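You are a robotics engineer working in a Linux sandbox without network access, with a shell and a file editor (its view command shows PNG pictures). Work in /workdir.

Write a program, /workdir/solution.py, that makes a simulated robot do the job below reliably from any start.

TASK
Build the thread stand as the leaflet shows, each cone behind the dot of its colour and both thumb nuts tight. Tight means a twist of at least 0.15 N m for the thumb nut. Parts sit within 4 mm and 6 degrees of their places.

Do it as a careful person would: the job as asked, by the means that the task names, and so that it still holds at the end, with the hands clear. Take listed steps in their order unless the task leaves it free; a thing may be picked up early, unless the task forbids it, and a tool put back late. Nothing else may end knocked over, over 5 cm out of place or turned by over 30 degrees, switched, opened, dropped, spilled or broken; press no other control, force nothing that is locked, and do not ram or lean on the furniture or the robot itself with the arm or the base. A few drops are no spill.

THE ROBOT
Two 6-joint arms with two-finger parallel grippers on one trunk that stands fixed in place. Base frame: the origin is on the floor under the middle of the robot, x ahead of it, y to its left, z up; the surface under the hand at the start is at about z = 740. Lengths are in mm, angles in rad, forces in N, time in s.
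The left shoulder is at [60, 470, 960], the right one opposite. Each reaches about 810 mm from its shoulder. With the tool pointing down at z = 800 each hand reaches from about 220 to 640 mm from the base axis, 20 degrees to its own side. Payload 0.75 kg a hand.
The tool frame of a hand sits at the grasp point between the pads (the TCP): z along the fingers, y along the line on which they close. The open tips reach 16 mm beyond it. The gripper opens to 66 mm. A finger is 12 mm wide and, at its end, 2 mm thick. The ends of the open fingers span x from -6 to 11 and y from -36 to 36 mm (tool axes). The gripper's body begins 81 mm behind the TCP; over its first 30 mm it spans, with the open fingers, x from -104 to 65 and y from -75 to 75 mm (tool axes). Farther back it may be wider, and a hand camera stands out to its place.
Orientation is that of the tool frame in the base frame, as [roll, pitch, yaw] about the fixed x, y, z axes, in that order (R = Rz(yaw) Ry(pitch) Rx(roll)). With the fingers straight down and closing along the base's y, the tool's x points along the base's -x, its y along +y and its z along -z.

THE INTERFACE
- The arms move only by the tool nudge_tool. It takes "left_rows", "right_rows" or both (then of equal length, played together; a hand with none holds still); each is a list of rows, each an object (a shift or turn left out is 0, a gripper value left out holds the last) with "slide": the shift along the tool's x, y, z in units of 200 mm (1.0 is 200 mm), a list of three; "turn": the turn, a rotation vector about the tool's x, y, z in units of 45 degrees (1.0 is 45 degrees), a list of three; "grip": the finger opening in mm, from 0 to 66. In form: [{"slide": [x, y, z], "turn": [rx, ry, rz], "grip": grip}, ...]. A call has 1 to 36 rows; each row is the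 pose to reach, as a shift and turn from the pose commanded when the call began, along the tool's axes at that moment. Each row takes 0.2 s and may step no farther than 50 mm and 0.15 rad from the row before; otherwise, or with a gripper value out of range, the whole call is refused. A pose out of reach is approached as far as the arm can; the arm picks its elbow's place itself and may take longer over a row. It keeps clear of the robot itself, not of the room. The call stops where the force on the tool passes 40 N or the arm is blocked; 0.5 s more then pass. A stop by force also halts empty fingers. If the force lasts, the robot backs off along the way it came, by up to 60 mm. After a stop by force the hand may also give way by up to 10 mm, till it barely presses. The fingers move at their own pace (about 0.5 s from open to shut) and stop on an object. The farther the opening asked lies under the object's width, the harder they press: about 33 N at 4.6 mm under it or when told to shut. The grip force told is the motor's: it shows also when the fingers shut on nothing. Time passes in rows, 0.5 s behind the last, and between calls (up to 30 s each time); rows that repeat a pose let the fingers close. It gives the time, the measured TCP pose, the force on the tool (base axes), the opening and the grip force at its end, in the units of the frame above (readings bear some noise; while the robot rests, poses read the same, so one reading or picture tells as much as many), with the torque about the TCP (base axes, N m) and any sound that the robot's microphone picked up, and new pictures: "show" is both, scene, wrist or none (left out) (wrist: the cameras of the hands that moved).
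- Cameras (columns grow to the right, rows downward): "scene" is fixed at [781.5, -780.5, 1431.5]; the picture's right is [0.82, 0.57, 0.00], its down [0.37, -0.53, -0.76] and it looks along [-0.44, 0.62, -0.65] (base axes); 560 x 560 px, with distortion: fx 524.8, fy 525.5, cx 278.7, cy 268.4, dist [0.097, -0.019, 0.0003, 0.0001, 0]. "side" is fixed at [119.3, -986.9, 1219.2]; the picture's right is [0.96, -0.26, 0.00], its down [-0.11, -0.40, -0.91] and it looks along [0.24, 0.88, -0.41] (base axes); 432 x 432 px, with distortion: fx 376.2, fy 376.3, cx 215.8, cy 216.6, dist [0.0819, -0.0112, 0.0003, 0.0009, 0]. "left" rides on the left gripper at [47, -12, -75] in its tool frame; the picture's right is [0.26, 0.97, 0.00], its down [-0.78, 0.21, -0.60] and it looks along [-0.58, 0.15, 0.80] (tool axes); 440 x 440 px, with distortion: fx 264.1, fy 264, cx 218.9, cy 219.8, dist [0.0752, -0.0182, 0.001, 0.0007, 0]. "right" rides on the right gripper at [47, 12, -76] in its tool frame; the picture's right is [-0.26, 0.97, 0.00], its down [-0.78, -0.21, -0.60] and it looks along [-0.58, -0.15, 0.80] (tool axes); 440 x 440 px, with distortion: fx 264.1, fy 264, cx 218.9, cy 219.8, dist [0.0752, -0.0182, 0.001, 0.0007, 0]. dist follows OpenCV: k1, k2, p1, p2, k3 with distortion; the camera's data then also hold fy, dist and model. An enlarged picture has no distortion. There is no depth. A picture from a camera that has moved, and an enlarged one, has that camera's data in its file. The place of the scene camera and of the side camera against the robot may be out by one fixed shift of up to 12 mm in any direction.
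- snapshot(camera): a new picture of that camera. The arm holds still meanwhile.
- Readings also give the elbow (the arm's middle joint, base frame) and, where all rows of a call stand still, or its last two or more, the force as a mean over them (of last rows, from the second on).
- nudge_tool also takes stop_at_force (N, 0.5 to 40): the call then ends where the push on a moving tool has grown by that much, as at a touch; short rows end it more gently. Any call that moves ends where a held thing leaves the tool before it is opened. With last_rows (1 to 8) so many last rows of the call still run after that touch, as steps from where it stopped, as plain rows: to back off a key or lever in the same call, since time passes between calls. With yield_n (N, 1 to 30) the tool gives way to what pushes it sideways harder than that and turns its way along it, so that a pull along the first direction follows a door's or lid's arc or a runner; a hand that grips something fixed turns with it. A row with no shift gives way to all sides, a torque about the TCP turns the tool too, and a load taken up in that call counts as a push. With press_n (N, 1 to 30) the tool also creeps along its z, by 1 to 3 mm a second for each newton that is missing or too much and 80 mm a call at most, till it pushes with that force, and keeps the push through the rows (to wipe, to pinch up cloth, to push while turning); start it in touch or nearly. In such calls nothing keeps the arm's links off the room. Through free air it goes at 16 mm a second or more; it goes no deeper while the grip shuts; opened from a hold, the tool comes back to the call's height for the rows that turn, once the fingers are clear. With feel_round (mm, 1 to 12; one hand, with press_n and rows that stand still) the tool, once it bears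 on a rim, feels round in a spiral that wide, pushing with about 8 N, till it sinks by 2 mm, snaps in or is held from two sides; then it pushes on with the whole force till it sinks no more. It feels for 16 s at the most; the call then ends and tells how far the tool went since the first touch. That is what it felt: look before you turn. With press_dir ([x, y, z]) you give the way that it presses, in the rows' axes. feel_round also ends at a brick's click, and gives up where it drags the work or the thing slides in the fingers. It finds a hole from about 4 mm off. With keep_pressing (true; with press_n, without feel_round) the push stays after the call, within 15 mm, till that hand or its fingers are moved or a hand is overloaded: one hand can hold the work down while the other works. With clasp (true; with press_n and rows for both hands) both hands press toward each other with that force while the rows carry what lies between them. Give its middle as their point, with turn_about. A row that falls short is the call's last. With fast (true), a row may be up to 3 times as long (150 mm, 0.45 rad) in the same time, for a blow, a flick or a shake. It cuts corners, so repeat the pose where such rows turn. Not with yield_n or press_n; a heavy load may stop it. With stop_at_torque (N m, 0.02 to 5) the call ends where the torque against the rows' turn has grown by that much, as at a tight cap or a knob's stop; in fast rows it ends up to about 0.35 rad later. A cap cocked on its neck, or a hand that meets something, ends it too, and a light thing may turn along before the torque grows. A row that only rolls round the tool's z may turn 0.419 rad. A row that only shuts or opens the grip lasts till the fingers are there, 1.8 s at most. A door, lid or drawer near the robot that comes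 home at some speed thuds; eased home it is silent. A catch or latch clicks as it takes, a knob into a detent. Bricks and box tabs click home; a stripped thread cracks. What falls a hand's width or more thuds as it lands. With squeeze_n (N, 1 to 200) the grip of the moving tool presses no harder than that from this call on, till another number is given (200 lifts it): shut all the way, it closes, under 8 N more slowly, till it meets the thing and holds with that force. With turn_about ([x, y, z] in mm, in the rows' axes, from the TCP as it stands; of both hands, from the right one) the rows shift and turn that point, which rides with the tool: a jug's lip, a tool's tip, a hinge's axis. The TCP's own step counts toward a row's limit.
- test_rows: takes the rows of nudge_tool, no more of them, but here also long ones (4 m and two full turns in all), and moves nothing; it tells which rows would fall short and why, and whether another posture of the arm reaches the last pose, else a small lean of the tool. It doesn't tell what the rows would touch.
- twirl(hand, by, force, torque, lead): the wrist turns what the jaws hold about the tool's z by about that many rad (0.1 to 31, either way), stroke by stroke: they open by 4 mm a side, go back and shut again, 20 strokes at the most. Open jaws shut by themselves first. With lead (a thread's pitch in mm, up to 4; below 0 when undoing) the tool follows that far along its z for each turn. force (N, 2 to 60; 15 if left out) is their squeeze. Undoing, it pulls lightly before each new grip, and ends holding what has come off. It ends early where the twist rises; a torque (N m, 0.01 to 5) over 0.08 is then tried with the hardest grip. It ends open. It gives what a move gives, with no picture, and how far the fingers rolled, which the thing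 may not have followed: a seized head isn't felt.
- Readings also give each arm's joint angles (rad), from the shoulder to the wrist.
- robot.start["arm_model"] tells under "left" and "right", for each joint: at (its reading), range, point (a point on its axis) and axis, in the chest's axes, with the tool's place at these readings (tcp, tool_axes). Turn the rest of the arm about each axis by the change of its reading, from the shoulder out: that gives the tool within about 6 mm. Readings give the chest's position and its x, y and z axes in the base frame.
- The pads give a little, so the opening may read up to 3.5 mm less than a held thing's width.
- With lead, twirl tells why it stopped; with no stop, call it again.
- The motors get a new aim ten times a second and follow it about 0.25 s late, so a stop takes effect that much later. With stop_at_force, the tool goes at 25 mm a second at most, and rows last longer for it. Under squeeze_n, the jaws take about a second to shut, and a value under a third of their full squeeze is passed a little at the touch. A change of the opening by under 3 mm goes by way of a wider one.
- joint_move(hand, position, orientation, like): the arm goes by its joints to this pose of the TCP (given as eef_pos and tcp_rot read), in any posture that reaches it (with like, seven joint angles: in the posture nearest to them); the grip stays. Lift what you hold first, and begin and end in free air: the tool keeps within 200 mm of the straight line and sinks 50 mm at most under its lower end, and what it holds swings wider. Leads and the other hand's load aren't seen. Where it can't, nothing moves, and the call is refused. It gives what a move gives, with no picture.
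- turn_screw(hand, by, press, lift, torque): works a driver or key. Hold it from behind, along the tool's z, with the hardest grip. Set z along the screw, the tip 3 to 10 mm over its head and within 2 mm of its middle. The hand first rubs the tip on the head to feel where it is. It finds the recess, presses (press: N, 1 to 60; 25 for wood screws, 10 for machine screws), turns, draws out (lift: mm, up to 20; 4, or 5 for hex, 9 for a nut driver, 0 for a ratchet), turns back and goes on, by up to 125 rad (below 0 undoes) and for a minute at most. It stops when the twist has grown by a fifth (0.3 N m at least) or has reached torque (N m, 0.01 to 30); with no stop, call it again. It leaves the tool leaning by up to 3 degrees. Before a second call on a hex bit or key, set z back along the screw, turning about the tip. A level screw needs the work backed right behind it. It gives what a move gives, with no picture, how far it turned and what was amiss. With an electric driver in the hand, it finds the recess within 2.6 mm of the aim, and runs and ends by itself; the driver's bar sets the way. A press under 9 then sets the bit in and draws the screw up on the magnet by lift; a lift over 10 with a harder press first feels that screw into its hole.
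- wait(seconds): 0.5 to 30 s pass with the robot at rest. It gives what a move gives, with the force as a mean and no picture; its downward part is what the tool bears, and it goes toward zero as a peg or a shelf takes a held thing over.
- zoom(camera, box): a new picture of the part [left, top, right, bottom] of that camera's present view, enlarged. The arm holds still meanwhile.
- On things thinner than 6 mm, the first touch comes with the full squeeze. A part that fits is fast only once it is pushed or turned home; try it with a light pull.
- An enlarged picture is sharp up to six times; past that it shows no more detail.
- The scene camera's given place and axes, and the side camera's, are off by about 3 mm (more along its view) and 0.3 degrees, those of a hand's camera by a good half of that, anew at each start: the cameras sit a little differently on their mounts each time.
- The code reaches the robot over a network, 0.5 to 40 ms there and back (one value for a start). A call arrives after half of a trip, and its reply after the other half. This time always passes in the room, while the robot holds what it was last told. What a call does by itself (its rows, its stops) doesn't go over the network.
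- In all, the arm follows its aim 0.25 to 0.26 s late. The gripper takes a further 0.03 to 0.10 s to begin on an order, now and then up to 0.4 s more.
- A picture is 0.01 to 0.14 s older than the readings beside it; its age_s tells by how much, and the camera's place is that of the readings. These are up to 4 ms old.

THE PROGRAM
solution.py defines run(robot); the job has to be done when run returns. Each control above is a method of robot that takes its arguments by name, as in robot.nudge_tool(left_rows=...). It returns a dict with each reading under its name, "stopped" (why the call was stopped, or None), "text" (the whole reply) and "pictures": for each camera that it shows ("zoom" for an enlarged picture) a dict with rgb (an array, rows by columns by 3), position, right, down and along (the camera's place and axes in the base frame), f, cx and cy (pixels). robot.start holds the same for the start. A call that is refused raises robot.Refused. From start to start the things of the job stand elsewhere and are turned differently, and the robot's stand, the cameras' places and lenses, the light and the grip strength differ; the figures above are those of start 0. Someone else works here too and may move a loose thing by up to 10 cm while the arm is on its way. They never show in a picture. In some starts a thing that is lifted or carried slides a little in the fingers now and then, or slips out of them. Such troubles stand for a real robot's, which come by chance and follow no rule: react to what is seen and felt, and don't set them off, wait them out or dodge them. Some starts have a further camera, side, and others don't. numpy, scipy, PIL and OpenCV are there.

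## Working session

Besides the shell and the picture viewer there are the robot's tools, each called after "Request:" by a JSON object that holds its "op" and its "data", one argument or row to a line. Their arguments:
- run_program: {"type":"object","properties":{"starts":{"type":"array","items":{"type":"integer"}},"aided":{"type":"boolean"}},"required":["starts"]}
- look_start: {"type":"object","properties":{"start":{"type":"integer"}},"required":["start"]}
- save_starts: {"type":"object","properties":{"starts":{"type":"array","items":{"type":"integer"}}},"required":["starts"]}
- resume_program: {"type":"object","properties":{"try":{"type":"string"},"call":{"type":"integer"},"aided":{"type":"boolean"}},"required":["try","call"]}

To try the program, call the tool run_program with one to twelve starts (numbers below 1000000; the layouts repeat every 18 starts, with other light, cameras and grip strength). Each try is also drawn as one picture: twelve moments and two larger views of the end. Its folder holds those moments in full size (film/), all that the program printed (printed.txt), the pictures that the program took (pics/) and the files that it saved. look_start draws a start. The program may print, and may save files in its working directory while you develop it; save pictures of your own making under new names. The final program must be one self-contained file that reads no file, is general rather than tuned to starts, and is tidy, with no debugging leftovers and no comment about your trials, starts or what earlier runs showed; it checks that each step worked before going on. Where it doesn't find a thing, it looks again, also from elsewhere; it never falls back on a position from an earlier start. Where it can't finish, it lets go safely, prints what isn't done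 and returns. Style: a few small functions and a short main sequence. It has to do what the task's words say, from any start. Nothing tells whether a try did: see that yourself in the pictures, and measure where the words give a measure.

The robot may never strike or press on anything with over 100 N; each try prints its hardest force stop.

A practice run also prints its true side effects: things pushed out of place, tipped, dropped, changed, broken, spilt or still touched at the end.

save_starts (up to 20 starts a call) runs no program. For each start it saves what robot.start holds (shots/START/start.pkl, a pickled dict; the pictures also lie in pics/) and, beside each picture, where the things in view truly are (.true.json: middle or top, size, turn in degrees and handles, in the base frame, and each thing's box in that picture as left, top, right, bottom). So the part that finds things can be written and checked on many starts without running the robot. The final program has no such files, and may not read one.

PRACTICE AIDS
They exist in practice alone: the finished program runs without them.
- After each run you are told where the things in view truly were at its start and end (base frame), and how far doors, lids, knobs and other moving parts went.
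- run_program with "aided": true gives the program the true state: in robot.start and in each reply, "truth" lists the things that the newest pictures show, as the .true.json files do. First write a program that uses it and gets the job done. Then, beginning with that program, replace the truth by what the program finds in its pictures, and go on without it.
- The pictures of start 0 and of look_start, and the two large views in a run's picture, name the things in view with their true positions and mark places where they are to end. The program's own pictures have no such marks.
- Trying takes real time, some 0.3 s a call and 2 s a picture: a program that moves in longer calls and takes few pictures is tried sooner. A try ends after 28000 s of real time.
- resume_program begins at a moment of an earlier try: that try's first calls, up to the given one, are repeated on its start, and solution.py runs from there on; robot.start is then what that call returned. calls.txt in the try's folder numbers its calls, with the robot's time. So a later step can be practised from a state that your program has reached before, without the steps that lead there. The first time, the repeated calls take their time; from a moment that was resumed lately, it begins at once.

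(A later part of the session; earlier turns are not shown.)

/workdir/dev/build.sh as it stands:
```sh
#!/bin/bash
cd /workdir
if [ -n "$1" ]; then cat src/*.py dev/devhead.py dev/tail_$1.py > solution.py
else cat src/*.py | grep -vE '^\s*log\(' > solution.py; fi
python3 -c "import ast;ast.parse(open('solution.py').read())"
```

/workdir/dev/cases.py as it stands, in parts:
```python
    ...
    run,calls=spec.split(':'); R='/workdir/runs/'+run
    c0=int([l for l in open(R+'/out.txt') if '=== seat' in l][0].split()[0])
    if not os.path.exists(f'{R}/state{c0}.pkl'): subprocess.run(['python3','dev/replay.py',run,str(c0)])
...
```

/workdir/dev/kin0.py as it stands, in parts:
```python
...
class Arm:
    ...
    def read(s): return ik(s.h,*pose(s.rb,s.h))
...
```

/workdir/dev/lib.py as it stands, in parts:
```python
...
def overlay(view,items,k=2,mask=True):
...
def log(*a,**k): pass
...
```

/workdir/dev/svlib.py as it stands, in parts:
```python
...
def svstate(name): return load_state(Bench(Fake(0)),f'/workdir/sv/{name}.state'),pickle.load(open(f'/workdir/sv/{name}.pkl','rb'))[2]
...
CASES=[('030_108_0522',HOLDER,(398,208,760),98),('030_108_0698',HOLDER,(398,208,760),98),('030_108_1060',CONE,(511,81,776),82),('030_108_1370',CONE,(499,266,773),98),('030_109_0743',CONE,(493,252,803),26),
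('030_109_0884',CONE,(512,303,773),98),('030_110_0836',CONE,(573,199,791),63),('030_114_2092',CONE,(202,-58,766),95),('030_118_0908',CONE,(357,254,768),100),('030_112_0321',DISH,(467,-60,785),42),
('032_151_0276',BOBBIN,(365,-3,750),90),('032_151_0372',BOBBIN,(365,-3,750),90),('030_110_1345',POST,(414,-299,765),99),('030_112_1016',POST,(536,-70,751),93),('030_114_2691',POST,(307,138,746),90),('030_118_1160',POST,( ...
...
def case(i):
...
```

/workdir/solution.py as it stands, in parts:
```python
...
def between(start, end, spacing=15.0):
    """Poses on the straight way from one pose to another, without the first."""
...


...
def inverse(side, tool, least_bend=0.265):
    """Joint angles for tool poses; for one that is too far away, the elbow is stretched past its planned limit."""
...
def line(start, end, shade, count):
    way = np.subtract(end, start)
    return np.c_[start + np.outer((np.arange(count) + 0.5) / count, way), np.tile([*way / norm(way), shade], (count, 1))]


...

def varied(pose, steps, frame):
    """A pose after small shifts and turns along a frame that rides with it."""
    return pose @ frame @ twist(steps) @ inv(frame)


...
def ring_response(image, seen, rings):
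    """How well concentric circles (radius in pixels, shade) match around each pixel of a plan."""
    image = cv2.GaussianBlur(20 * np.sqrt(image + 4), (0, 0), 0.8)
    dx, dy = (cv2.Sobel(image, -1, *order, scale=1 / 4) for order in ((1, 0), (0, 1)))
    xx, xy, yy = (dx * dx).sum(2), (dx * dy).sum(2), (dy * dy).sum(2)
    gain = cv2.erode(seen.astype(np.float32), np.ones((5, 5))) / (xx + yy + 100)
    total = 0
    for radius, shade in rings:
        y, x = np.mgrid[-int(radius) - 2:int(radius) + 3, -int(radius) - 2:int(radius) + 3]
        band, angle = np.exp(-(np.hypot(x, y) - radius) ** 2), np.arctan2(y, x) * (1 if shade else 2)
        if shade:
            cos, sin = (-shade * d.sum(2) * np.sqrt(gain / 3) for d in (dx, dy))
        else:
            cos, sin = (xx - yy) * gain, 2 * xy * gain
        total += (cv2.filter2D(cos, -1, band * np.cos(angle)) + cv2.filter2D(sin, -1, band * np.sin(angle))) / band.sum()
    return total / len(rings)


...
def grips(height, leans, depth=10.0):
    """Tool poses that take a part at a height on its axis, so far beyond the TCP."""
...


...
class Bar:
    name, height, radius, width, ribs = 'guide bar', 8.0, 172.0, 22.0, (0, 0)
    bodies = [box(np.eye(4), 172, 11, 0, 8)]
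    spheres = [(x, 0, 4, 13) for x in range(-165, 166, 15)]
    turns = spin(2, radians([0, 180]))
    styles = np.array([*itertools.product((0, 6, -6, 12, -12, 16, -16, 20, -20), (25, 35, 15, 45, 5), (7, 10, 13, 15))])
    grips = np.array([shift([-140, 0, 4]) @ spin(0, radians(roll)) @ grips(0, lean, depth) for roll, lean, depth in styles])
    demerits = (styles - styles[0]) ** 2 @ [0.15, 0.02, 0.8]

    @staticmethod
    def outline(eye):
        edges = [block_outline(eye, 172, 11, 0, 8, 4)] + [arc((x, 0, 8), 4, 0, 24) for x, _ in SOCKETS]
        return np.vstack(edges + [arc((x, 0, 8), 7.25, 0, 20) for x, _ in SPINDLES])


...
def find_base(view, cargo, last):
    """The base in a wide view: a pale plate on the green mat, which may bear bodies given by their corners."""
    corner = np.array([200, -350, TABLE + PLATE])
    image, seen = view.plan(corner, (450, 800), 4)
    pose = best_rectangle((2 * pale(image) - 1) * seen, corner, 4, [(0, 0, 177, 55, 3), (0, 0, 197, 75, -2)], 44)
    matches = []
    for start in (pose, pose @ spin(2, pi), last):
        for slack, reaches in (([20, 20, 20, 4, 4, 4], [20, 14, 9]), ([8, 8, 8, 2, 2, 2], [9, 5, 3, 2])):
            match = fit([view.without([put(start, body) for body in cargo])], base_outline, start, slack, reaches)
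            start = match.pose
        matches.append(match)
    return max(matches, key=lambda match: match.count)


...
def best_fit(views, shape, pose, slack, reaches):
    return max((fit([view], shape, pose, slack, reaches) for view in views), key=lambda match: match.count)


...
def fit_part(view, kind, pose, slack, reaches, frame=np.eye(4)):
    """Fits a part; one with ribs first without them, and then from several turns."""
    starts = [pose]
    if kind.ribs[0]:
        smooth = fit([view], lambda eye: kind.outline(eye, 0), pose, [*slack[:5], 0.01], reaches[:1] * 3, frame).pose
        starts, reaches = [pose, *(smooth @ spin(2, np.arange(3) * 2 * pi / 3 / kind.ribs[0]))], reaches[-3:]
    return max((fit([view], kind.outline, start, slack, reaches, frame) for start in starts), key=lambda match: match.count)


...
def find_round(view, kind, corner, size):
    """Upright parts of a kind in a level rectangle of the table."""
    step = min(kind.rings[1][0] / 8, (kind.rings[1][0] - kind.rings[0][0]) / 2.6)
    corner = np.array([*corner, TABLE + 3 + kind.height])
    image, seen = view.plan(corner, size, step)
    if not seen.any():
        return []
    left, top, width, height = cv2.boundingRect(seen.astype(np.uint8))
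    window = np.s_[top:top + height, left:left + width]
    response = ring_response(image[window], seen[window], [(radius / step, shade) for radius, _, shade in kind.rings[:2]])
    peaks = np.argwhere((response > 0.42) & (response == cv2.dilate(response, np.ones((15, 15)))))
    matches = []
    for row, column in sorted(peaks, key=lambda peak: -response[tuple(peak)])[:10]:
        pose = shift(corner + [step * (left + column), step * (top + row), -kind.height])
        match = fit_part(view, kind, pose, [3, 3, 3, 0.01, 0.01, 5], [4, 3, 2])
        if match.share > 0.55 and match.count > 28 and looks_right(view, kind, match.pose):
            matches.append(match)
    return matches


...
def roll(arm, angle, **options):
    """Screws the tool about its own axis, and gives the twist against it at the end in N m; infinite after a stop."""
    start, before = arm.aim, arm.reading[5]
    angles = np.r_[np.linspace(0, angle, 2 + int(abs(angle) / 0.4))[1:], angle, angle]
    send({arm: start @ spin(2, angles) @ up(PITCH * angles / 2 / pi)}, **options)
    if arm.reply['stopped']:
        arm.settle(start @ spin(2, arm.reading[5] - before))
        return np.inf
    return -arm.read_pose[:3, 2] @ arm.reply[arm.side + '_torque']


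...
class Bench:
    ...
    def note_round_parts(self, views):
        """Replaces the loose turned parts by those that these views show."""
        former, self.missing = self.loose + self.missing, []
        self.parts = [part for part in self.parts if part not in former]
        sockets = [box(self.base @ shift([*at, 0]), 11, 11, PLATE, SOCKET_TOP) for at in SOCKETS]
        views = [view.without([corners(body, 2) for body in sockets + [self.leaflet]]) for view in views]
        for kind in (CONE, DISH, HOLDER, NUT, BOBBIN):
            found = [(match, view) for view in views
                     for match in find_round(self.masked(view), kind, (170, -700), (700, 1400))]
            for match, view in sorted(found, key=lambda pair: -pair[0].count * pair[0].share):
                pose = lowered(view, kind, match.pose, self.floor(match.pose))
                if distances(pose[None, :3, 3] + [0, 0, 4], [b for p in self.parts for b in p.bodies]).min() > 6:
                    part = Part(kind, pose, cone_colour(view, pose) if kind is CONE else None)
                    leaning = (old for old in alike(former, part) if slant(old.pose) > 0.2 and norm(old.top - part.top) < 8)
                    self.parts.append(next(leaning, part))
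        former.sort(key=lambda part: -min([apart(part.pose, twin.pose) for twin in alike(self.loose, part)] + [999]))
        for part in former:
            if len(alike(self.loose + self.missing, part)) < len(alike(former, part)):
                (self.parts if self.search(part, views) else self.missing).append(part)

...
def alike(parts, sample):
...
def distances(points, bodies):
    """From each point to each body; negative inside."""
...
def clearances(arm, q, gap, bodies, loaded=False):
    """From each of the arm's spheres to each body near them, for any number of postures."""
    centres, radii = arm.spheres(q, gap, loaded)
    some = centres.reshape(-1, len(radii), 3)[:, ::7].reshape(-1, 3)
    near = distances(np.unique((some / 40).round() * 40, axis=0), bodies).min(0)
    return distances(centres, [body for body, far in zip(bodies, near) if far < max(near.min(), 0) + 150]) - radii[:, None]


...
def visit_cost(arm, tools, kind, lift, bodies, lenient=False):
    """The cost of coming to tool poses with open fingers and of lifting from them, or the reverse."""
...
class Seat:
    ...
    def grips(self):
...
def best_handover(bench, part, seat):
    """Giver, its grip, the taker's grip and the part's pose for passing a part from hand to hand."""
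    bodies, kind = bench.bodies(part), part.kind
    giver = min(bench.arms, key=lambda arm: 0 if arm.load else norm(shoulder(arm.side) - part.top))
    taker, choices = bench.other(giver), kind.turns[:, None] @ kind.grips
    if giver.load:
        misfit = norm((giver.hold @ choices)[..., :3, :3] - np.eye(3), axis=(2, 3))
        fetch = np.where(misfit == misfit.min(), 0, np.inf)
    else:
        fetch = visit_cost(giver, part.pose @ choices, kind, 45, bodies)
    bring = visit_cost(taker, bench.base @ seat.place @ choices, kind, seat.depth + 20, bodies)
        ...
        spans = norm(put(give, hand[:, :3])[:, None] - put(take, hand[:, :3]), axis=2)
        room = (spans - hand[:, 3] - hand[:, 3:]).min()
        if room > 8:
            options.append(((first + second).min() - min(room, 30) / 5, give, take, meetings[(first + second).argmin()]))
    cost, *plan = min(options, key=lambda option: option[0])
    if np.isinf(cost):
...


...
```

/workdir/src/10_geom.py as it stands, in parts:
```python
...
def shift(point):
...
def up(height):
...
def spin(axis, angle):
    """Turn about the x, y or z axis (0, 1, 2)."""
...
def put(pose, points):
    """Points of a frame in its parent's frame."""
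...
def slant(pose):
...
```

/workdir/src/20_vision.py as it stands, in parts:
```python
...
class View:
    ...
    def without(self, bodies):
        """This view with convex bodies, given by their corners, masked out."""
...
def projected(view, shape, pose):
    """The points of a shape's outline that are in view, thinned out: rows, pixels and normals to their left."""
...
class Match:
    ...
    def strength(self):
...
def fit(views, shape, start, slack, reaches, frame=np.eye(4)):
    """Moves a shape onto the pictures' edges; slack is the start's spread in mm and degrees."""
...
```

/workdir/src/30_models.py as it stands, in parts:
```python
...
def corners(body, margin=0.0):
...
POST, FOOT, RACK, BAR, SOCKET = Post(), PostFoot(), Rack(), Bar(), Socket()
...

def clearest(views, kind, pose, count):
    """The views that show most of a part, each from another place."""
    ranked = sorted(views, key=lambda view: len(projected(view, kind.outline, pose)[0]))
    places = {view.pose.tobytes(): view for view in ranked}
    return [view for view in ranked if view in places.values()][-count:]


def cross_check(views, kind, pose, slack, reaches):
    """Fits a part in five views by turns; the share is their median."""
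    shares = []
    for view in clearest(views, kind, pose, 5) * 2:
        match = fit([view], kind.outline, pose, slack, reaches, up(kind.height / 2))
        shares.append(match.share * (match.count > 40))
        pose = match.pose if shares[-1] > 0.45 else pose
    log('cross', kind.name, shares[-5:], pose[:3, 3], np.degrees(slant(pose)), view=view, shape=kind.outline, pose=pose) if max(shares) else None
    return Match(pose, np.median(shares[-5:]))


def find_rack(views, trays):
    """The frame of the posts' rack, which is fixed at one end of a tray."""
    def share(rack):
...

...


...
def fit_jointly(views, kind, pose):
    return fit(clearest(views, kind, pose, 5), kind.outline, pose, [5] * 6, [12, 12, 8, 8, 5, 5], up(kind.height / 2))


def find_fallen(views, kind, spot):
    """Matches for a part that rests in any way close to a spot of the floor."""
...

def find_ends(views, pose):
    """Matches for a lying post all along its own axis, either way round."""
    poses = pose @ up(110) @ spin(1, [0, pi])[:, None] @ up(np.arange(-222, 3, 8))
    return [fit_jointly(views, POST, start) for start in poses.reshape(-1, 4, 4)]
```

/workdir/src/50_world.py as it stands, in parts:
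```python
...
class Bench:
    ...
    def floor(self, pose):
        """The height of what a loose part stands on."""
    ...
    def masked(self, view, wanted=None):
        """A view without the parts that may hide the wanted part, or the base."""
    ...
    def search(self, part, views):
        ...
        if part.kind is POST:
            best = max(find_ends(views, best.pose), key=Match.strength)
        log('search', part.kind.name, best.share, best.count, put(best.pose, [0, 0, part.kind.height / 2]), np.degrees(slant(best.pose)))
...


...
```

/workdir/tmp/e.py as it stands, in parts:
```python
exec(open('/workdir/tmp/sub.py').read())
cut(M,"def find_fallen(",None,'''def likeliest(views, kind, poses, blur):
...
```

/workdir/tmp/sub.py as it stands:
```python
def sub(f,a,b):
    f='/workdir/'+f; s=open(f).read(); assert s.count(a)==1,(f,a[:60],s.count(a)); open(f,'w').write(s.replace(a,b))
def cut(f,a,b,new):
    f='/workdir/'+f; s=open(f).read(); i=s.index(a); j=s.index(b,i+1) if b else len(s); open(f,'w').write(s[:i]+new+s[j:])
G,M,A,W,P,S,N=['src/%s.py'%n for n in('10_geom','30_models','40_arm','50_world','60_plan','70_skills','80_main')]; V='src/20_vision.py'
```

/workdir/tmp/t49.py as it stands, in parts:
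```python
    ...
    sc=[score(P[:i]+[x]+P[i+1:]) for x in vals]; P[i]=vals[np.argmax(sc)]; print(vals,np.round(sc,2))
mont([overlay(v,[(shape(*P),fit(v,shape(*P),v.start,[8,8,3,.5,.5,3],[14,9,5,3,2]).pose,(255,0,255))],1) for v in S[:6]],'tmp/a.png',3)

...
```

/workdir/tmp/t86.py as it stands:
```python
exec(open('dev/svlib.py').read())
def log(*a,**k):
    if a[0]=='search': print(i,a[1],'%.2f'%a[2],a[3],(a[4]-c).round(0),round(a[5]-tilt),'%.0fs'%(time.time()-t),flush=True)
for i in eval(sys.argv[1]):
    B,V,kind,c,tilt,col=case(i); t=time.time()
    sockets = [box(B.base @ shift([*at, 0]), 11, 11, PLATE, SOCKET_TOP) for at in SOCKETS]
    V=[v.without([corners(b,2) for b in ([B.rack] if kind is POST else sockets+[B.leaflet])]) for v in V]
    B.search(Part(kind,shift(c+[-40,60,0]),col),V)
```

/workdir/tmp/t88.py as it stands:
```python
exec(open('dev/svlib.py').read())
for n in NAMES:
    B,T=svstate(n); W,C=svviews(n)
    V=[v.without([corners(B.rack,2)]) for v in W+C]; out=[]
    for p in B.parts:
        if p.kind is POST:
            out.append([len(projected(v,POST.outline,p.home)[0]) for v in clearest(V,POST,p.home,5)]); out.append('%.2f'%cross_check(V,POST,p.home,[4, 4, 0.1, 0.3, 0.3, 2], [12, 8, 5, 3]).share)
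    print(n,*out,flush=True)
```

```bash
cd /workdir && python3 - <<'EOF'
exec(open('tmp/sub.py').read())
cut(M,"def clearest(","def find_rack(",'''def clearest(views, kind, pose, count):
    """Up to so many views that show most of a part, each from another place."""
    shown = {view: len(projected(view, kind.outline, pose)[0]) for view in views}
    places = {view.pose.tobytes(): view for view in sorted(views, key=shown.get)}
    ranked = sorted(places.values(), key=shown.get)[-count:]
    return [view for view in ranked if 2 * shown[view] >= shown[ranked[-1]]]


def cross_check(views, kind, pose, slack, reaches):
    """Fits a part in its clearest views by turns; the share is their median."""
    views, shares = clearest(views, kind, pose, 5), {}
    for view in views * 2:
        match = fit([view], kind.outline, pose, slack, reaches, up(kind.height / 2))
        shares[view] = match.share * (match.count > 40)
        pose = match.pose if shares[view] > 0.45 else pose
    log('cross', kind.name, [*shares.values()], pose[:3, 3], np.degrees(slant(pose)), view=view, shape=kind.outline, pose=pose) if max(shares.values()) else None
    return Match(pose, np.median([*shares.values()]))


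''')
EOF
cat > tmp/t89.py <<'EOF'
exec(open('dev/svlib.py').read())
ims=[]
for i in eval(sys.argv[1]):
    B,V,kind,c,tilt,col=case(i); T=svstate(CASES[i][0])[1]; t=[t for t in T if norm(np.subtract(t['centre'],c))<5][0]; print(t)
    rims = [corners(body, 1) for body in B.fixtures if body[1][:2].min() < 3]
    V=[B.masked(v.without([corners(B.rack,2)])).without(rims) for v in V]
    spot=shift([*(c[:2]/50).round()*50,0]); best=max(find_fallen(V,POST,up(B.floor(spot))@spot),key=Match.strength)
    print(best.share,best.count,put(best.pose,[0,0,110])-c,np.degrees(slant(best.pose)))
    M=find_ends(V,best.pose)
    for m in sorted(M,key=Match.strength)[-8:]: print('   %.2f'%m.share,m.count,'%.0f'%m.strength(),put(m.pose,[0,0,110])-c,np.degrees(slant(m.pose)).round())
    m=max((m for m in M if slant(m.pose)>pi/2),key=Match.strength); print('right way %.2f'%m.share,m.count,put(m.pose,[0,0,110])-c)
    b=max(M,key=Match.strength)
    ims+=[overlay(v,[(POST.outline,b.pose,(255,0,255)),(POST.outline,m.pose,(0,255,255))],1) for v in clearest(V,POST,b.pose,5)[-3:]]
cv2.imwrite('tmp/a.png',np.hstack(ims)[:,:,::-1])
EOF
(timeout 500 python3 tmp/t88.py | awk '{printf "%s ", $0; print ""}' | sed -E 's/\[[^]]*\]//g' | tr '\n' ';') & timeout 500 python3 tmp/t89.py 13, ; wait
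```

```text
{'name': 'square post', 'centre': [536.0, -70.0, 751.0], 'size': [12.0, 12.0, 220.0], 'yaw': -179.0, 'tilt': 93, 'foot_top_z': [739.0, 764.0]}
0.8333333333333334 385 [-3.24  0.4   0.47] 93.3671113951781
   0.81 271 142 [ -3.11 -36.64   4.83] 85.0
   0.85 240 146 [ -2.52 -63.15  10.64] 85.0
   0.86 243 155 [ -2.37 -64.71  10.46] 86.0
   0.79 312 156 [ -4.29 -18.94   4.32] 85.0
   0.81 321 168 [ -3.39 -19.01   3.75] 85.0
   0.84 382 229 [-3.46  0.49  0.98] 94.0
   0.86 375 240 [-3.17  0.51  0.96] 94.0
   0.86 390 244 [-3.42  0.53  0.82] 94.0
right way 0.86 390 [-3.42  0.53  0.82]
030_108_0135  0.88  0.90 ;030_108_0243  0.85  0.94 ;030_108_0522  0.92  0.90 ;030_108_0698  0.85  0.89 ;030_108_0797  0.94  0.84 ;030_108_0893  0.83  0.91 ;030_108_1060  0.88  0.92 ;030_108_1370  0.89  0.84 ;030_109_0135  0.87  0.90 ;030_109_0295  0.83  0.81 ;030_109_0743  0.87  0.86 ;030_109_0884  0.87  0.90 ;030_109_0992  0.93  0.83 ;030_109_1251  0.00  0.00 ;030_109_1347  0.90  0.00 ;030_109_1519  0.00  0.00 ;030_109_1685  0.00  0.00 ;030_110_0135  0.90  0.91 ;030_110_0475  0.91  0.85 ;030_110_0611  0.89  0.83 ;030_110_0836  0.86  0.88 ;030_110_0932  0.89  0.82 ;030_110_1028  0.82  0.90 ;030_110_1148  0.85  0.84 ;030_110_1345  0.00  0.00 ;030_110_1441  0.30  0.00 ;030_110_1537  0.00  0.00 ;030_112_0135  0.89  0.93 ;030_112_0321  0.86  0.83 ;030_112_1016  0.00  0.00 ;030_114_0586  0.88  0.82 ;030_114_2092  0.85  0.81 ;030_114_2691  0.85  0.00 ;030_115_0325  0.90  0.85 ;030_115_0672  0.87  0.88 ;030_118_0908  0.88  0.87 ;030_118_1160  0.84  0.00 ;030_122_1104  0.88  0.00 ;032_151_0135  0.83  0.86 ;032_151_0276  0.89  0.85 ;032_151_0372  0.85  0.86 ;032_151_0468  0.90  0.84 ;032_151_0564  0.86  0.85 ;
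```

```bash
cd /workdir && (timeout 570 python3 tmp/t86.py 13,14 & timeout 570 python3 tmp/t86.py 12,15; wait)
```

```text
13 post 0.90 359 [ -3. -20.   3.] -7 173s
12 post 0.82 347 [16. -7.  1.] -18 175s
14 post 0.93 396 [-1.  0.  1.] -1 163s
15 post 0.84 391 [ 2. -1.  1.] 0 166s
```

```bash
cd /workdir && python3 - <<'EOF'
exec(open('tmp/sub.py').read())
sub(M,"return fit(clearest(views, kind, pose, 5), kind.outline, pose, [5] * 6,","return fit(views, kind.outline, pose, [5] * 6,")
sub(M,"""    return [fit_jointly(views, POST, start) for start in poses.reshape(-1, 4, 4)]""","""    views = clearest(views, POST, pose, 8)
    return [fit_jointly(views, POST, start) for start in poses.reshape(-1, 4, 4)]""")
s=open('tmp/t89.py').read().replace("    M=find_ends(V,best.pose)","    best.pose=best.pose@up(200)@spin(1,pi) if slant(best.pose)>pi/2 else best.pose\n    M=find_ends(V,best.pose)").replace("[-8:]","[-5:]").replace("tmp/a.png'","tmp/a%d.png'%i"); open('tmp/t89.py','w').write(s)
EOF
(timeout 570 python3 tmp/t89.py 13, & timeout 570 python3 tmp/t89.py 12,; wait)
```

```text
{'name': 'square post', 'centre': [536.0, -70.0, 751.0], 'size': [12.0, 12.0, 220.0], 'yaw': -179.0, 'tilt': 93, 'foot_top_z': [739.0, 764.0]}
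0.8333333333333334 385 [-3.24  0.4   0.47] 93.36711139514587
   0.73 422 163 [-3.64  0.37  1.45] 85.0
   0.75 396 165 [ -3.37 -19.05   4.5 ] 85.0
   0.73 426 165 [-3.63  0.72  3.18] 95.0
   0.75 398 168 [ -3.35 -18.97   4.44] 85.0
   0.75 398 169 [ -3.36 -19.18   4.37] 85.0
right way 0.73 426 [-3.63  0.72  3.18]
{'name': 'square post', 'centre': [414.0, -299.0, 765.0], 'size': [12.0, 12.0, 220.0], 'yaw': -99.0, 'tilt': 99, 'foot_top_z': [743.0, 788.0]}
0.7440347071583514 343 [ 1.3  -2.94  0.41] 81.35635159843096
   0.76 480 210 [-1.91 -2.92 -0.12] 98.0
   0.79 430 212 [17.28 -6.3   2.61] 82.0
   0.78 453 215 [-1.07 -3.12 -0.08] 82.0
   0.79 429 215 [17.12 -6.27  2.6 ] 82.0
   0.80 432 220 [17.02 -6.27  2.55] 82.0
right way 0.76 480 [-1.91 -2.92 -0.12]
```

```bash
cd /workdir && python3 - <<'EOF'
exec(open('tmp/sub.py').read())
cut(M,"def find_ends(",None,'''def find_ends(views, pose):
    """The best match for a lying post along its own axis, either way round."""
    views = clearest(views, POST, pose, 8)
    poses = pose @ up(110) @ spin(1, [0, pi])[:, None] @ up(np.arange(-222, 3, 8))
    return max((fit_jointly(views, POST, start) for start in poses.reshape(-1, 4, 4)), key=lambda match: match.count)


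''')
sub(W,"best = max(find_ends(views, best.pose), key=Match.strength)","best = find_ends(views, best.pose)")
EOF
ls runs | sed 's/_.*//' | uniq -c | tail -14 | tr '\n' ' '; echo; grep -E "TROUBLE|FAIL|CRASH" runs/02[5-9]*/out.txt runs/03[1-3]*/out.txt | sed 's#runs/##; s#/out.txt##' | cut -c1-170
```

```text
      3 020       1 021       1 022       1 023      12 024      12 025      12 026       2 027      12 028      12 029      12 030      12 031      12 032      12 033 
025_start23:153 140s TROUBLE stopped in row 1 (right hand): the force on the tool passed its limit at 40 N (the readings are from after the stop); the commanded pose is n
025_start23:160 146s TROUBLE there is no free way for the right arm @persist>recover>locate_base>travel
025_start23:609 621s TROUBLE the post is not where it was @persist>fit_on>fetch>hand_over>grasp>reach_for
025_start23:615 626s TROUBLE the post is not where it was @persist>fit_on>fetch>hand_over>grasp>reach_for
025_start23:621 630s TROUBLE the post is not where it was @persist>fit_on>fetch>hand_over>grasp>reach_for
025_start23:970 1075s TROUBLE row 1 steps farther than a row can; nothing moved @persist>tighten>wind_back>follow>send>f>call>_answer
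025_start23:1074 1152s CRASH NameError("name 'partial' is not defined") 1677 @run>run>finish><genexpr>
025_start25:887 1004s TROUBLE row 1 steps farther than a row can; nothing moved @persist>tighten>wind_back>follow>send>f>call>_answer
025_start25:985 1073s TROUBLE the thumb nut sticks above the bar @persist>tighten
025_start25:1070 1133s TROUBLE the thumb nut is not on its stud @persist>tighten>wind_back
025_start25:1074 1136s TROUBLE there is no free way for the right arm @persist>recover>locate_base>travel
025_start25:1166 1200s CRASH NameError("name 'partial' is not defined") 1677 @run>run>finish><genexpr>
025_start28:558 569s TROUBLE the post is not where it was @persist>fit_on>fetch>hand_over>grasp>reach_for
025_start28:776 810s TROUBLE the thumb nut is not on its stud @persist>tighten>wind_back
025_start28:848 854s TROUBLE the thumb nut is not where it was @persist>tighten>reach_for
025_start28:925 902s TROUBLE the thumb nut is not on its stud @persist>tighten>wind_back
025_start28:995 943s TROUBLE the thumb nut is not where it was @persist>tighten>reach_for
025_start28:1063 982s TROUBLE the thumb nut is not where it was @persist>tighten>reach_for
025_start28:1063 982s FAIL the thumb nut is not where it was
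025_start28:1063 982s CRASH NameError("name 'partial' is not defined") 1677 @run>run>finish><genexpr>
025_start32:896 1030s TROUBLE row 1 steps farther than a row can; nothing moved @persist>tighten>wind_back>follow>send>f>call>_answer
025_start32:997 1105s CRASH NameError("name 'partial' is not defined") 1677 @run>run>finish><genexpr>
025_start34:515 525s TROUBLE the post is not where it was @persist>fit_on>fetch>hand_over>grasp>reach_for
025_start34:521 529s TROUBLE the post is not where it was @persist>fit_on>fetch>hand_over>grasp>reach_for
025_start34:665 653s TROUBLE the post does not go on @persist>fit_on
025_start34:1015 1066s CRASH NameError("name 'partial' is not defined") 1677 @run>run>finish><genexpr>
025_start35:907 1022s TROUBLE row 1 steps farther than a row can; nothing moved @persist>tighten>wind_back>follow>send>f>call>_answer
025_start35:1015 1106s CRASH NameError("name 'partial' is not defined") 1677 @run>run>finish><genexpr>
025_start36:665 653s TROUBLE the post does not go on @persist>fit_on
025_start36:1080 1143s CRASH NameError("name 'partial' is not defined") 1677 @run>run>finish><genexpr>
025_start38:588 614s TROUBLE the post does not sit in its place @persist>fit_on>leave
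025_start38:1005 1089s CRASH NameError("name 'partial' is not defined") 1677 @run>run>finish><genexpr>
025_start39:879 973s TROUBLE row 1 steps farther than a row can; nothing moved @persist>tighten>wind_back>follow>send>f>call>_answer
025_start39:1005 1072s CRASH NameError("name 'partial' is not defined") 1677 @run>run>finish><genexpr>
025_start40:827 954s CRASH NameError("name 'partial' is not defined") 1677 @run>run>finish><genexpr>
025_start42:301 301s TROUBLE the fingers missed the dish @persist>fit_on>fetch>pick>grasp
025_start42:748 713s TROUBLE the post does not go on @persist>fit_on
025_start42:877 816s TROUBLE the post does not go on @persist>fit_on
025_start42:910 844s TROUBLE the post does not sit in its place @persist>fit_on>leave
025_start42:982 885s TROUBLE the post is not where it was @persist>fit_on>fetch>pick>grasp>reach_for
025_start42:1050 924s TROUBLE the post is not where it was @persist>fit_on>fetch>pick>grasp>reach_for
025_start42:1050 924s FAIL the post is not where it was
025_start42:1050 924s CRASH NameError("name 'partial' is not defined") 1677 @run>run>finish><genexpr>
025_start44:301 309s TROUBLE the dish is out of reach @persist>fit_on>fetch
025_start44:432 421s TROUBLE the dish is out of reach @persist>fit_on>fetch
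025_start44:567 540s TROUBLE the dish is out of reach @persist>fit_on>fetch
025_start44:696 651s TROUBLE the dish is out of reach @persist>fit_on>fetch
025_start44:830 767s TROUBLE the dish is out of reach @persist>fit_on>fetch
025_start44:830 767s FAIL the dish is out of reach
025_start44:830 767s CRASH NameError("name 'partial' is not defined") 1677 @run>run>finish><genexpr>
026_start45:110 94s TROUBLE the bobbin is not where it was @persist>fit_on>fetch>pick>grasp>reach_for>sight_grip
026_start45:548 534s TROUBLE the post does not keep still @persist>fit_on>fetch>hand_over>pick>grasp>reach_for
026_start45:837 847s TROUBLE the thumb nut is not on its stud @persist>tighten>wind_back
026_start47:306 302s TROUBLE the holder is not where it was @persist>fit_on>fetch>pick>grasp>reach_for>sight_grip
026_start48:157 152s TROUBLE the dish is not where it was @persist>fit_on>fetch>pick>grasp>reach_for>sight_grip
026_start48:658 651s TROUBLE stopped in row 1 (left hand): the held thing left the tool; the commanded pose is now the measured one @persist>fit_bar>lift_bar>glide>follow
026_start48:664 658s TROUBLE the guide bar is not in the fingers as it should be @persist>fit_bar>check_hold
026_start48:670 663s TROUBLE the guide bar is not in the fingers as it should be @persist>fit_bar>check_hold
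026_start48:676 668s TROUBLE the guide bar is not in the fingers as it should be @persist>fit_bar>check_hold
026_start48:682 674s TROUBLE the guide bar is not in the fingers as it should be @persist>fit_bar>check_hold
026_start48:682 674s FAIL the guide bar is not in the fingers as it should be
026_start49:231 229s TROUBLE the dish is not where it was @persist>fit_on>fetch>pick>grasp>reach_for>sight_grip
026_start49:863 814s TROUBLE the guide bar does not go on @persist>fit_bar
026_start49:1046 970s TROUBLE the guide bar does not go on @persist>fit_bar
026_start49:1217 1115s TROUBLE the guide bar does not go on @persist>fit_bar
026_start49:1387 1255s TROUBLE the guide bar does not go on @persist>fit_bar
026_start49:1596 1438s TROUBLE the guide bar does not go on @persist>fit_bar
026_start49:1596 1438s FAIL the guide bar does not go on
026_start51:463 480s TROUBLE stopped in row 8 (left hand): the held thing left the tool; the commanded pose is now the measured one @persist>fit_on>sight_seat>carry>trave
026_start51:533 511s TROUBLE no cone was found @persist>fit_on>fetch>choose
026_start51:599 549s TROUBLE no cone was found @persist>fit_on>fetch>choose
026_start51:665 587s TROUBLE no cone was found @persist>fit_on>fetch>choose
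026_start51:731 626s TROUBLE no cone was found @persist>fit_on>fetch>choose
026_start51:731 626s FAIL no cone was found
026_start54:381 391s TROUBLE no cone was found @persist>fit_on>fetch>choose
026_start54:451 425s TROUBLE no cone was found @persist>fit_on>fetch>choose
026_start54:517 462s TROUBLE no cone was found @persist>fit_on>fetch>choose
026_start54:583 500s TROUBLE no cone was found @persist>fit_on>fetch>choose
026_start54:649 538s TROUBLE no cone was found @persist>fit_on>fetch>choose
026_start54:649 538s FAIL no cone was found
026_start55:741 778s TROUBLE there is no free way for the left arm @persist>fit_on>sight_seat>carry>travel
026_start59:142 132s TROUBLE the dish is not where it was @persist>fit_on>fetch>pick>grasp>reach_for>sight_grip
026_start60:295 304s TROUBLE the dish is not where it was @persist>fit_on>fetch>pick>grasp>reach_for>sight_grip
026_start60:751 751s TROUBLE stopped in row 1 (right hand): the force on the tool passed its limit at 40 N (the readings are from after the stop); the commanded pose is n
026_start62:437 443s TROUBLE the cone is not where it was @persist>fit_on>fetch>pick>grasp>reach_for>sight_grip
026_start62:594 577s TROUBLE no cone was found @persist>fit_on>fetch>choose
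026_start62:664 608s TROUBLE no cone was found @persist>fit_on>fetch>choose
026_start62:730 644s TROUBLE no cone was found @persist>fit_on>fetch>choose
026_start62:796 680s TROUBLE no cone was found @persist>fit_on>fetch>choose
026_start62:862 716s TROUBLE no cone was found @persist>fit_on>fetch>choose
026_start62:862 716s FAIL no cone was found
026_start70:255 258s TROUBLE the dish is not where it was @persist>fit_on>fetch>pick>grasp>reach_for>sight_grip
026_start70:815 860s TROUBLE row 1 steps farther than a row can; nothing moved @persist>tighten>wind_back>follow>send>f>call>_answer
026_start70:997 1047s TROUBLE row 1 steps farther than a row can; nothing moved @persist>tighten>wind_back>follow>send>f>call>_answer
027_start12:225 199s FAIL the thumb nut is not where it was
027_start3:207 183s FAIL stopped in row 5 (right hand): the force on the tool passed its limit at 45 N (the readings are from after the stop); the commanded pose is now t
028_start3:165 134s TROUBLE the bobbin is not where it was @persist>fit_on>fetch>pick>pick>grasp>reach_for>sight_grip
028_start3:582 517s TROUBLE stopped in row 12 (left hand): the force on the tool passed its limit at 40 N (the readings are from after the stop); the commanded pose is no
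028_start3:748 637s TROUBLE stopped in row 8 (left hand): the held thing left the tool; the commanded pose is now the measured one @persist>fit_on>sight_seat>carry>travel
028_start3:934 791s TROUBLE the fingers missed the post @persist>fit_on>fetch>hand_over>grasp
028_start3:947 802s TROUBLE the fingers missed the post @persist>fit_on>fetch>hand_over>grasp
028_start3:962 815s TROUBLE the fingers missed the post @persist>fit_on>fetch>hand_over>grasp
028_start3:970 820s TROUBLE the post has been moved @persist>fit_on>fetch>hand_over>grasp>reach_for
028_start3:982 831s TROUBLE the fingers missed the post @persist>fit_on>fetch>hand_over>grasp
028_start3:982 831s FAIL the fingers missed the post
028_start5:335 325s TROUBLE stopped in row 15 (left hand): the force on the tool passed its limit at 40 N (the readings are from after the stop); the commanded pose is no
028_start5:555 502s TROUBLE a part has slipped out of the fingers @persist>fit_on>fetch>pick>check_hold
028_start5:653 540s TROUBLE the cone is out of reach @persist>fit_on>fetch
028_start5:749 598s TROUBLE the cone is out of reach @persist>fit_on>fetch
028_start5:845 653s TROUBLE the cone is out of reach @persist>fit_on>fetch
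028_start5:941 705s TROUBLE the cone is out of reach @persist>fit_on>fetch
028_start5:941 705s FAIL the cone is out of reach
028_start73:222 198s TROUBLE stopped in row 10 (left hand): the held thing left the tool; the commanded pose is now the measured one @persist>fit_on>sight_seat>carry>trav
028_start73:520 460s TROUBLE stopped in row 8 (left hand): the held thing left the tool; the commanded pose is now the measured one @persist>fit_on>sight_seat>carry>trave
028_start73:719 617s TROUBLE stopped in row 5 (left hand): the held thing left the tool; the commanded pose is now the measured one @persist>fit_on>fetch>pick>pick>glide>
028_start73:1168 1050s TROUBLE the thumb nut is not on its stud @persist>tighten>wind_back
028_start78:272 248s TROUBLE the dish is not where it was @persist>fit_on>fetch>pick>pick>grasp>reach_for>sight_grip
028_start81:166 136s TROUBLE the dish is not where it was @persist>fit_on>fetch>pick>pick>grasp>reach_for>sight_grip
028_start81:360 296s TROUBLE stopped in row 16 (right hand): the held thing left the tool; the commanded pose is now the measured one @persist>fit_on>sight_seat>carry>tra
028_start81:836 722s TROUBLE a part has slipped out of the fingers @persist>fit_bar>lift_bar>pick>pick>check_hold
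028_start81:1088 969s TROUBLE the thumb nut is not on its stud @persist>tighten>wind_back
028_start84:466 446s TROUBLE stopped in row 5 (left hand): the held thing left the tool; the commanded pose is now the measured one @persist>fit_on>fetch>pick>pick>glide>
028_start85:434 400s TROUBLE the cone is not where it was @persist>fit_on>fetch>pick>pick>grasp>reach_for>sight_grip
028_start87:423 403s TROUBLE a part has slipped out of the fingers @persist>fit_on>fetch>pick>pick>check_hold
028_start87:645 574s TROUBLE the post is not in the fingers as it should be @persist>fit_on>fetch>hand_over>check_hold
028_start87:651 578s TROUBLE the post is not in the fingers as it should be @persist>fit_on>fetch>hand_over>check_hold
028_start87:655 581s TROUBLE the post is not in the fingers as it should be @persist>fit_on>fetch>hand_over>check_hold
028_start87:659 584s TROUBLE the post is not in the fingers as it should be @persist>fit_on>fetch>hand_over>check_hold
028_start87:663 587s TROUBLE the post is not in the fingers as it should be @persist>fit_on>fetch>hand_over>check_hold
028_start87:663 587s FAIL the post is not in the fingers as it should be
029_start101:418 388s TROUBLE the cone is not where it was @persist>fit_on>fetch>pick>grasp>reach_for>sight_grip
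029_start104:384 359s TROUBLE stopped in row 8 (left hand): the held thing left the tool; the commanded pose is now the measured one @persist>fit_on>sight_seat>carry>trav
029_start105:272 242s TROUBLE the dish is not where it was @persist>fit_on>fetch>pick>grasp>reach_for>sight_grip
029_start94:370 358s TROUBLE the holder is not where it was @persist>fit_on>fetch>pick>grasp>reach_for>sight_grip
029_start95:459 445s TROUBLE the cone is not where it was @persist>fit_on>fetch>pick>grasp>reach_for>sight_grip
029_start98:493 478s TROUBLE stopped in row 7 (left hand): the held thing left the tool; the commanded pose is now the measured one @persist>fit_on>sight_seat>carry>trave
031_start131:306 303s TROUBLE the dish is not where it was @persist>fit_on>fetch>pick>grasp>reach_for>sight_grip
031_start131:790 739s TROUBLE a part has slipped out of the fingers @persist>fit_bar>lift_bar>pick>check_hold
031_start133:452 451s TROUBLE stopped in row 7 (left hand): the held thing left the tool; the commanded pose is now the measured one @persist>fit_on>sight_seat>carry>trav
031_start134:145 114s TROUBLE the bobbin is not where it was @persist>fit_on>fetch>pick>grasp>reach_for>sight_grip
031_start134:535 482s TROUBLE stopped in row 5 (left hand): the held thing left the tool; the commanded pose is now the measured one @persist>fit_on>fetch>make_room>move_
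031_start134:910 825s TROUBLE a part has slipped out of the fingers @persist>fit_on>fetch>pick>check_hold
031_start135:252 240s TROUBLE the dish is not where it was @persist>fit_on>fetch>pick>grasp>reach_for>sight_grip
031_start135:793 740s TROUBLE the thumb nut does not sit in its place @persist>fit_on>leave
031_start135:932 852s TROUBLE the thumb nut does not sit in its place @persist>fit_on>leave
031_start135:1043 932s TROUBLE the thumb nut is not where it was @persist>fit_on>fetch>pick>grasp>reach_for>sight_grip
031_start135:1153 1010s TROUBLE the thumb nut is not where it was @persist>fit_on>fetch>pick>grasp>reach_for>sight_grip
031_start135:1260 1086s TROUBLE the thumb nut is not where it was @persist>fit_on>fetch>pick>grasp>reach_for>sight_grip
031_start135:1260 1086s FAIL the thumb nut is not where it was
032_start142:312 389s TROUBLE stopped in row 5 (left hand): the held thing left the tool; the commanded pose is now the measured one @persist>fit_on>fetch>pick>glide>foll
032_start142:533 672s TROUBLE stopped in row 7 (left hand): the held thing left the tool; the commanded pose is now the measured one @persist>fit_on>sight_seat>carry>trav
032_start143:445 432s TROUBLE the cone is not where it was @persist>fit_on>fetch>pick>grasp>reach_for>sight_grip
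032_start144:355 445s TROUBLE stopped in row 5 (left hand): the held thing left the tool; the commanded pose is now the measured one @persist>fit_on>fetch>pick>glide>foll
032_start144:742 938s TROUBLE a part has slipped out of the fingers @persist>fit_bar>check_hold
032_start144:892 1081s TROUBLE the guide bar does not sit in its place @persist>fit_bar>leave
032_start144:997 1161s TROUBLE the guide bar is not where it was @persist>fit_bar>lift_bar>pick>grasp>reach_for>sight_grip
032_start144:1098 1241s TROUBLE the guide bar is not where it was @persist>fit_bar>lift_bar>pick>grasp>reach_for>sight_grip
032_start144:1199 1320s TROUBLE the guide bar is not where it was @persist>fit_bar>lift_bar>pick>grasp>reach_for>sight_grip
032_start144:1199 1320s FAIL the guide bar is not where it was
032_start146:453 561s TROUBLE the cone is not in the fingers as it should be @persist>fit_on>fetch>pick>check_hold
032_start146:588 704s TROUBLE stopped in row 5 (left hand): the held thing left the tool; the commanded pose is now the measured one @persist>fit_on>fetch>pick>glide>foll
032_start147:139 128s TROUBLE the bobbin is not where it was @persist>fit_on>fetch>pick>grasp>reach_for>sight_grip
032_start151:176 157s TROUBLE the fingers missed the bobbin @persist>fit_on>fetch>pick>grasp
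032_start151:276 196s TROUBLE no bobbin was found @persist>fit_on>fetch>choose
032_start151:372 262s TROUBLE no bobbin was found @persist>fit_on>fetch>choose
032_start151:468 328s TROUBLE no bobbin was found @persist>fit_on>fetch>choose
032_start151:564 393s TROUBLE no bobbin was found @persist>fit_on>fetch>choose
032_start151:564 393s FAIL no bobbin was found
032_start157:698 940s TROUBLE the fingers missed the thumb nut @persist>start_nut>fetch>pick>grasp
032_start171:358 471s TROUBLE the holder is not where it was @persist>fit_on>fetch>pick>grasp>reach_for>sight_grip
033_start182:139 104s TROUBLE the bobbin is not where it was @persist>fit_on>fetch>pick>grasp>reach_for>sight_grip
033_start185:140 100s TROUBLE the bobbin is not where it was @persist>fit_on>fetch>pick>grasp>reach_for>sight_grip
033_start188:525 511s TROUBLE stopped in row 5 (left hand): the held thing left the tool; the commanded pose is now the measured one @persist>fit_on>fetch>pick>glide>foll
033_start191:438 399s TROUBLE stopped in row 5 (left hand): the held thing left the tool; the commanded pose is now the measured one @persist>fit_on>fetch>pick>glide>foll
033_start196:223 186s TROUBLE the dish is not where it was @persist>fit_on>fetch>pick>grasp>reach_for>sight_grip
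```

```bash
cd /workdir && python3 - <<'EOF'
exec(open('tmp/sub.py').read())
sub(V,"""    return np.c_[start + np.outer((np.arange(count) + 0.5) / count, way), np.tile([*way / norm(way), shade], (count, 1))]
""","""    points = start + np.outer((np.arange(count) + 0.5) / count, way)
    return np.c_[points, np.tile([*way / norm(way), shade], (count, 1))]
""")
sub(V,"""        total += (cv2.filter2D(cos, -1, band * np.cos(angle)) + cv2.filter2D(sin, -1, band * np.sin(angle))) / band.sum()
""","""        band /= band.sum()
        total += cv2.filter2D(cos, -1, band * np.cos(angle)) + cv2.filter2D(sin, -1, band * np.sin(angle))
""")
sub(M,"""    grips = np.array([shift([-140, 0, 4]) @ spin(0, radians(roll)) @ grips(0, lean, depth) for roll, lean, depth in styles])
""","""    grips = np.array([shift([-140, 0, 4]) @ spin(0, radians(roll)) @ grips(0, lean, depth)
                      for roll, lean, depth in styles])
""")
sub(M,"""    return max((fit([view], kind.outline, start, slack, reaches, frame) for start in starts), key=lambda match: match.count)
""","""    return fullest(fit([view], kind.outline, start, slack, reaches, frame) for start in starts)
""")
sub(M,"""    return max((fit([view], shape, pose, slack, reaches) for view in views), key=lambda match: match.count)
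""","""    return fullest(fit([view], shape, pose, slack, reaches) for view in views)
""")
sub(M,"    return max(matches, key=lambda match: match.count)\n","    return fullest(matches)\n")
sub(M,"    return max((fit_jointly(views, POST, start) for start in poses.reshape(-1, 4, 4)), key=lambda match: match.count)\n","    return fullest(fit_jointly(views, POST, start) for start in poses.reshape(-1, 4, 4))\n")
sub(V,'''def varied(pose''','''def fullest(matches):
    return max(matches, key=lambda match: match.count)


def varied(pose''')
sub(M,"""    response = ring_response(image[window], seen[window], [(radius / step, shade) for radius, _, shade in kind.rings[:2]])
""","""    rings = [(radius / step, shade) for radius, _, shade in kind.rings[:2]]
    response = ring_response(image[window], seen[window], rings)
""")
sub(A,'''    """Screws the tool about its own axis, and gives the twist against it at the end in N m; infinite after a stop."""''','''    """Screws the tool about its own axis, and gives the last twist against it in N m; infinite after a stop."""''')
sub(W,"""                    leaning = (old for old in alike(former, part) if slant(old.pose) > 0.2 and norm(old.top - part.top) < 8)
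                    self.parts.append(next(leaning, part))
""","""                    same = (old for old in alike(former, part) if norm(old.top - part.top) < 8)
                    self.parts.append(next((old for old in same if slant(old.pose) > 0.2), part))
""")
sub(P,"""    return distances(centres, [body for body, far in zip(bodies, near) if far < max(near.min(), 0) + 150]) - radii[:, None]
""","""    bodies = [body for body, far in zip(bodies, near) if far < max(near.min(), 0) + 150]
    return distances(centres, bodies) - radii[:, None]
""")
sub(P,"""        room = (spans - hand[:, 3] - hand[:, 3:]).min()
        if room > 8:
            options.append(((first + second).min() - min(room, 30) / 5, give, take, meetings[(first + second).argmin()]))
""","""        room, costs = (spans - hand[:, 3] - hand[:, 3:]).min(), first + second
        if room > 8:
            options.append((costs.min() - min(room, 30) / 5, give, take, meetings[costs.argmin()]))
""")
EOF
dev/build.sh; python3 tmp/names.py solution.py; awk 'length>120{print FNR": "$0}' solution.py; python3 - <<'EOF'
import re
s=open('/workdir/solution.py').read()
print([ (s[:m.start()].count('\n')) for m in re.finditer(r'\n\n\n\n',s)], repr(s[-40:]))
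for m in re.finditer(r'\n+# -----',s): print(len(m.group())-7,end=' ')
EOF
timeout 500 python3 tmp/t12.py 130,134 | tail -8 | cut -c1-200
```

```text
undefined set()
once ['run', '__post_init__']
963:     paths = {arm: np.unwrap([arm.q, *inverse(arm.side, between(arm.tool, tool))], axis=0) for arm, tool in tools.items()}
1287:             cost += visit_cost(arm, end @ choices, part.kind, depth + 20, bodies).min(0) + 0.1 * np.arange(len(grips)) ** 2
[] "do) or 'everything'))\n    finish(bench)\n"
3 3 3 3 3 3 3 3 3 3 3 130 453 32 r[406.0.756.]16 r[406.0.756.]16 tight pr104-801907[300.60.900.] tight pr[0257]3 pl[0257]3 r[346.0.740.]8 tight tight
134 483 36 r[430.-72.756.]20 r[466.-264.746.]10 r[382.72.740.]3 prc[590.281.746.] r[382.168.740.]0 pr105-751907[300.60.900.] tight pr[0257]3 pl[0257]3 r[382.0.740.]12 tight tight
```

```bash
cd /workdir && python3 - <<'EOF'
exec(open('tmp/sub.py').read())
sub(A,"""    paths = {arm: np.unwrap([arm.q, *inverse(arm.side, between(arm.tool, tool))], axis=0) for arm, tool in tools.items()}
""","""    paths = {arm: np.unwrap([arm.q, *inverse(arm.side, between(arm.tool, tool))], axis=0)
             for arm, tool in tools.items()}
""")
sub(P,"""            cost += visit_cost(arm, end @ choices, part.kind, depth + 20, bodies).min(0) + 0.1 * np.arange(len(grips)) ** 2
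""","""            cost += visit_cost(arm, end @ choices, part.kind, depth + 20, bodies).min(0)
            cost += 0.1 * np.arange(len(grips)) ** 2
""")
EOF
dev/build.sh; python3 tmp/names.py solution.py; awk 'length>120{print FNR": "$0}' solution.py; cp -r src tmp/src034; cp solution.py tmp/final034.py
```

```text
undefined set()
once ['run', '__post_init__']
```

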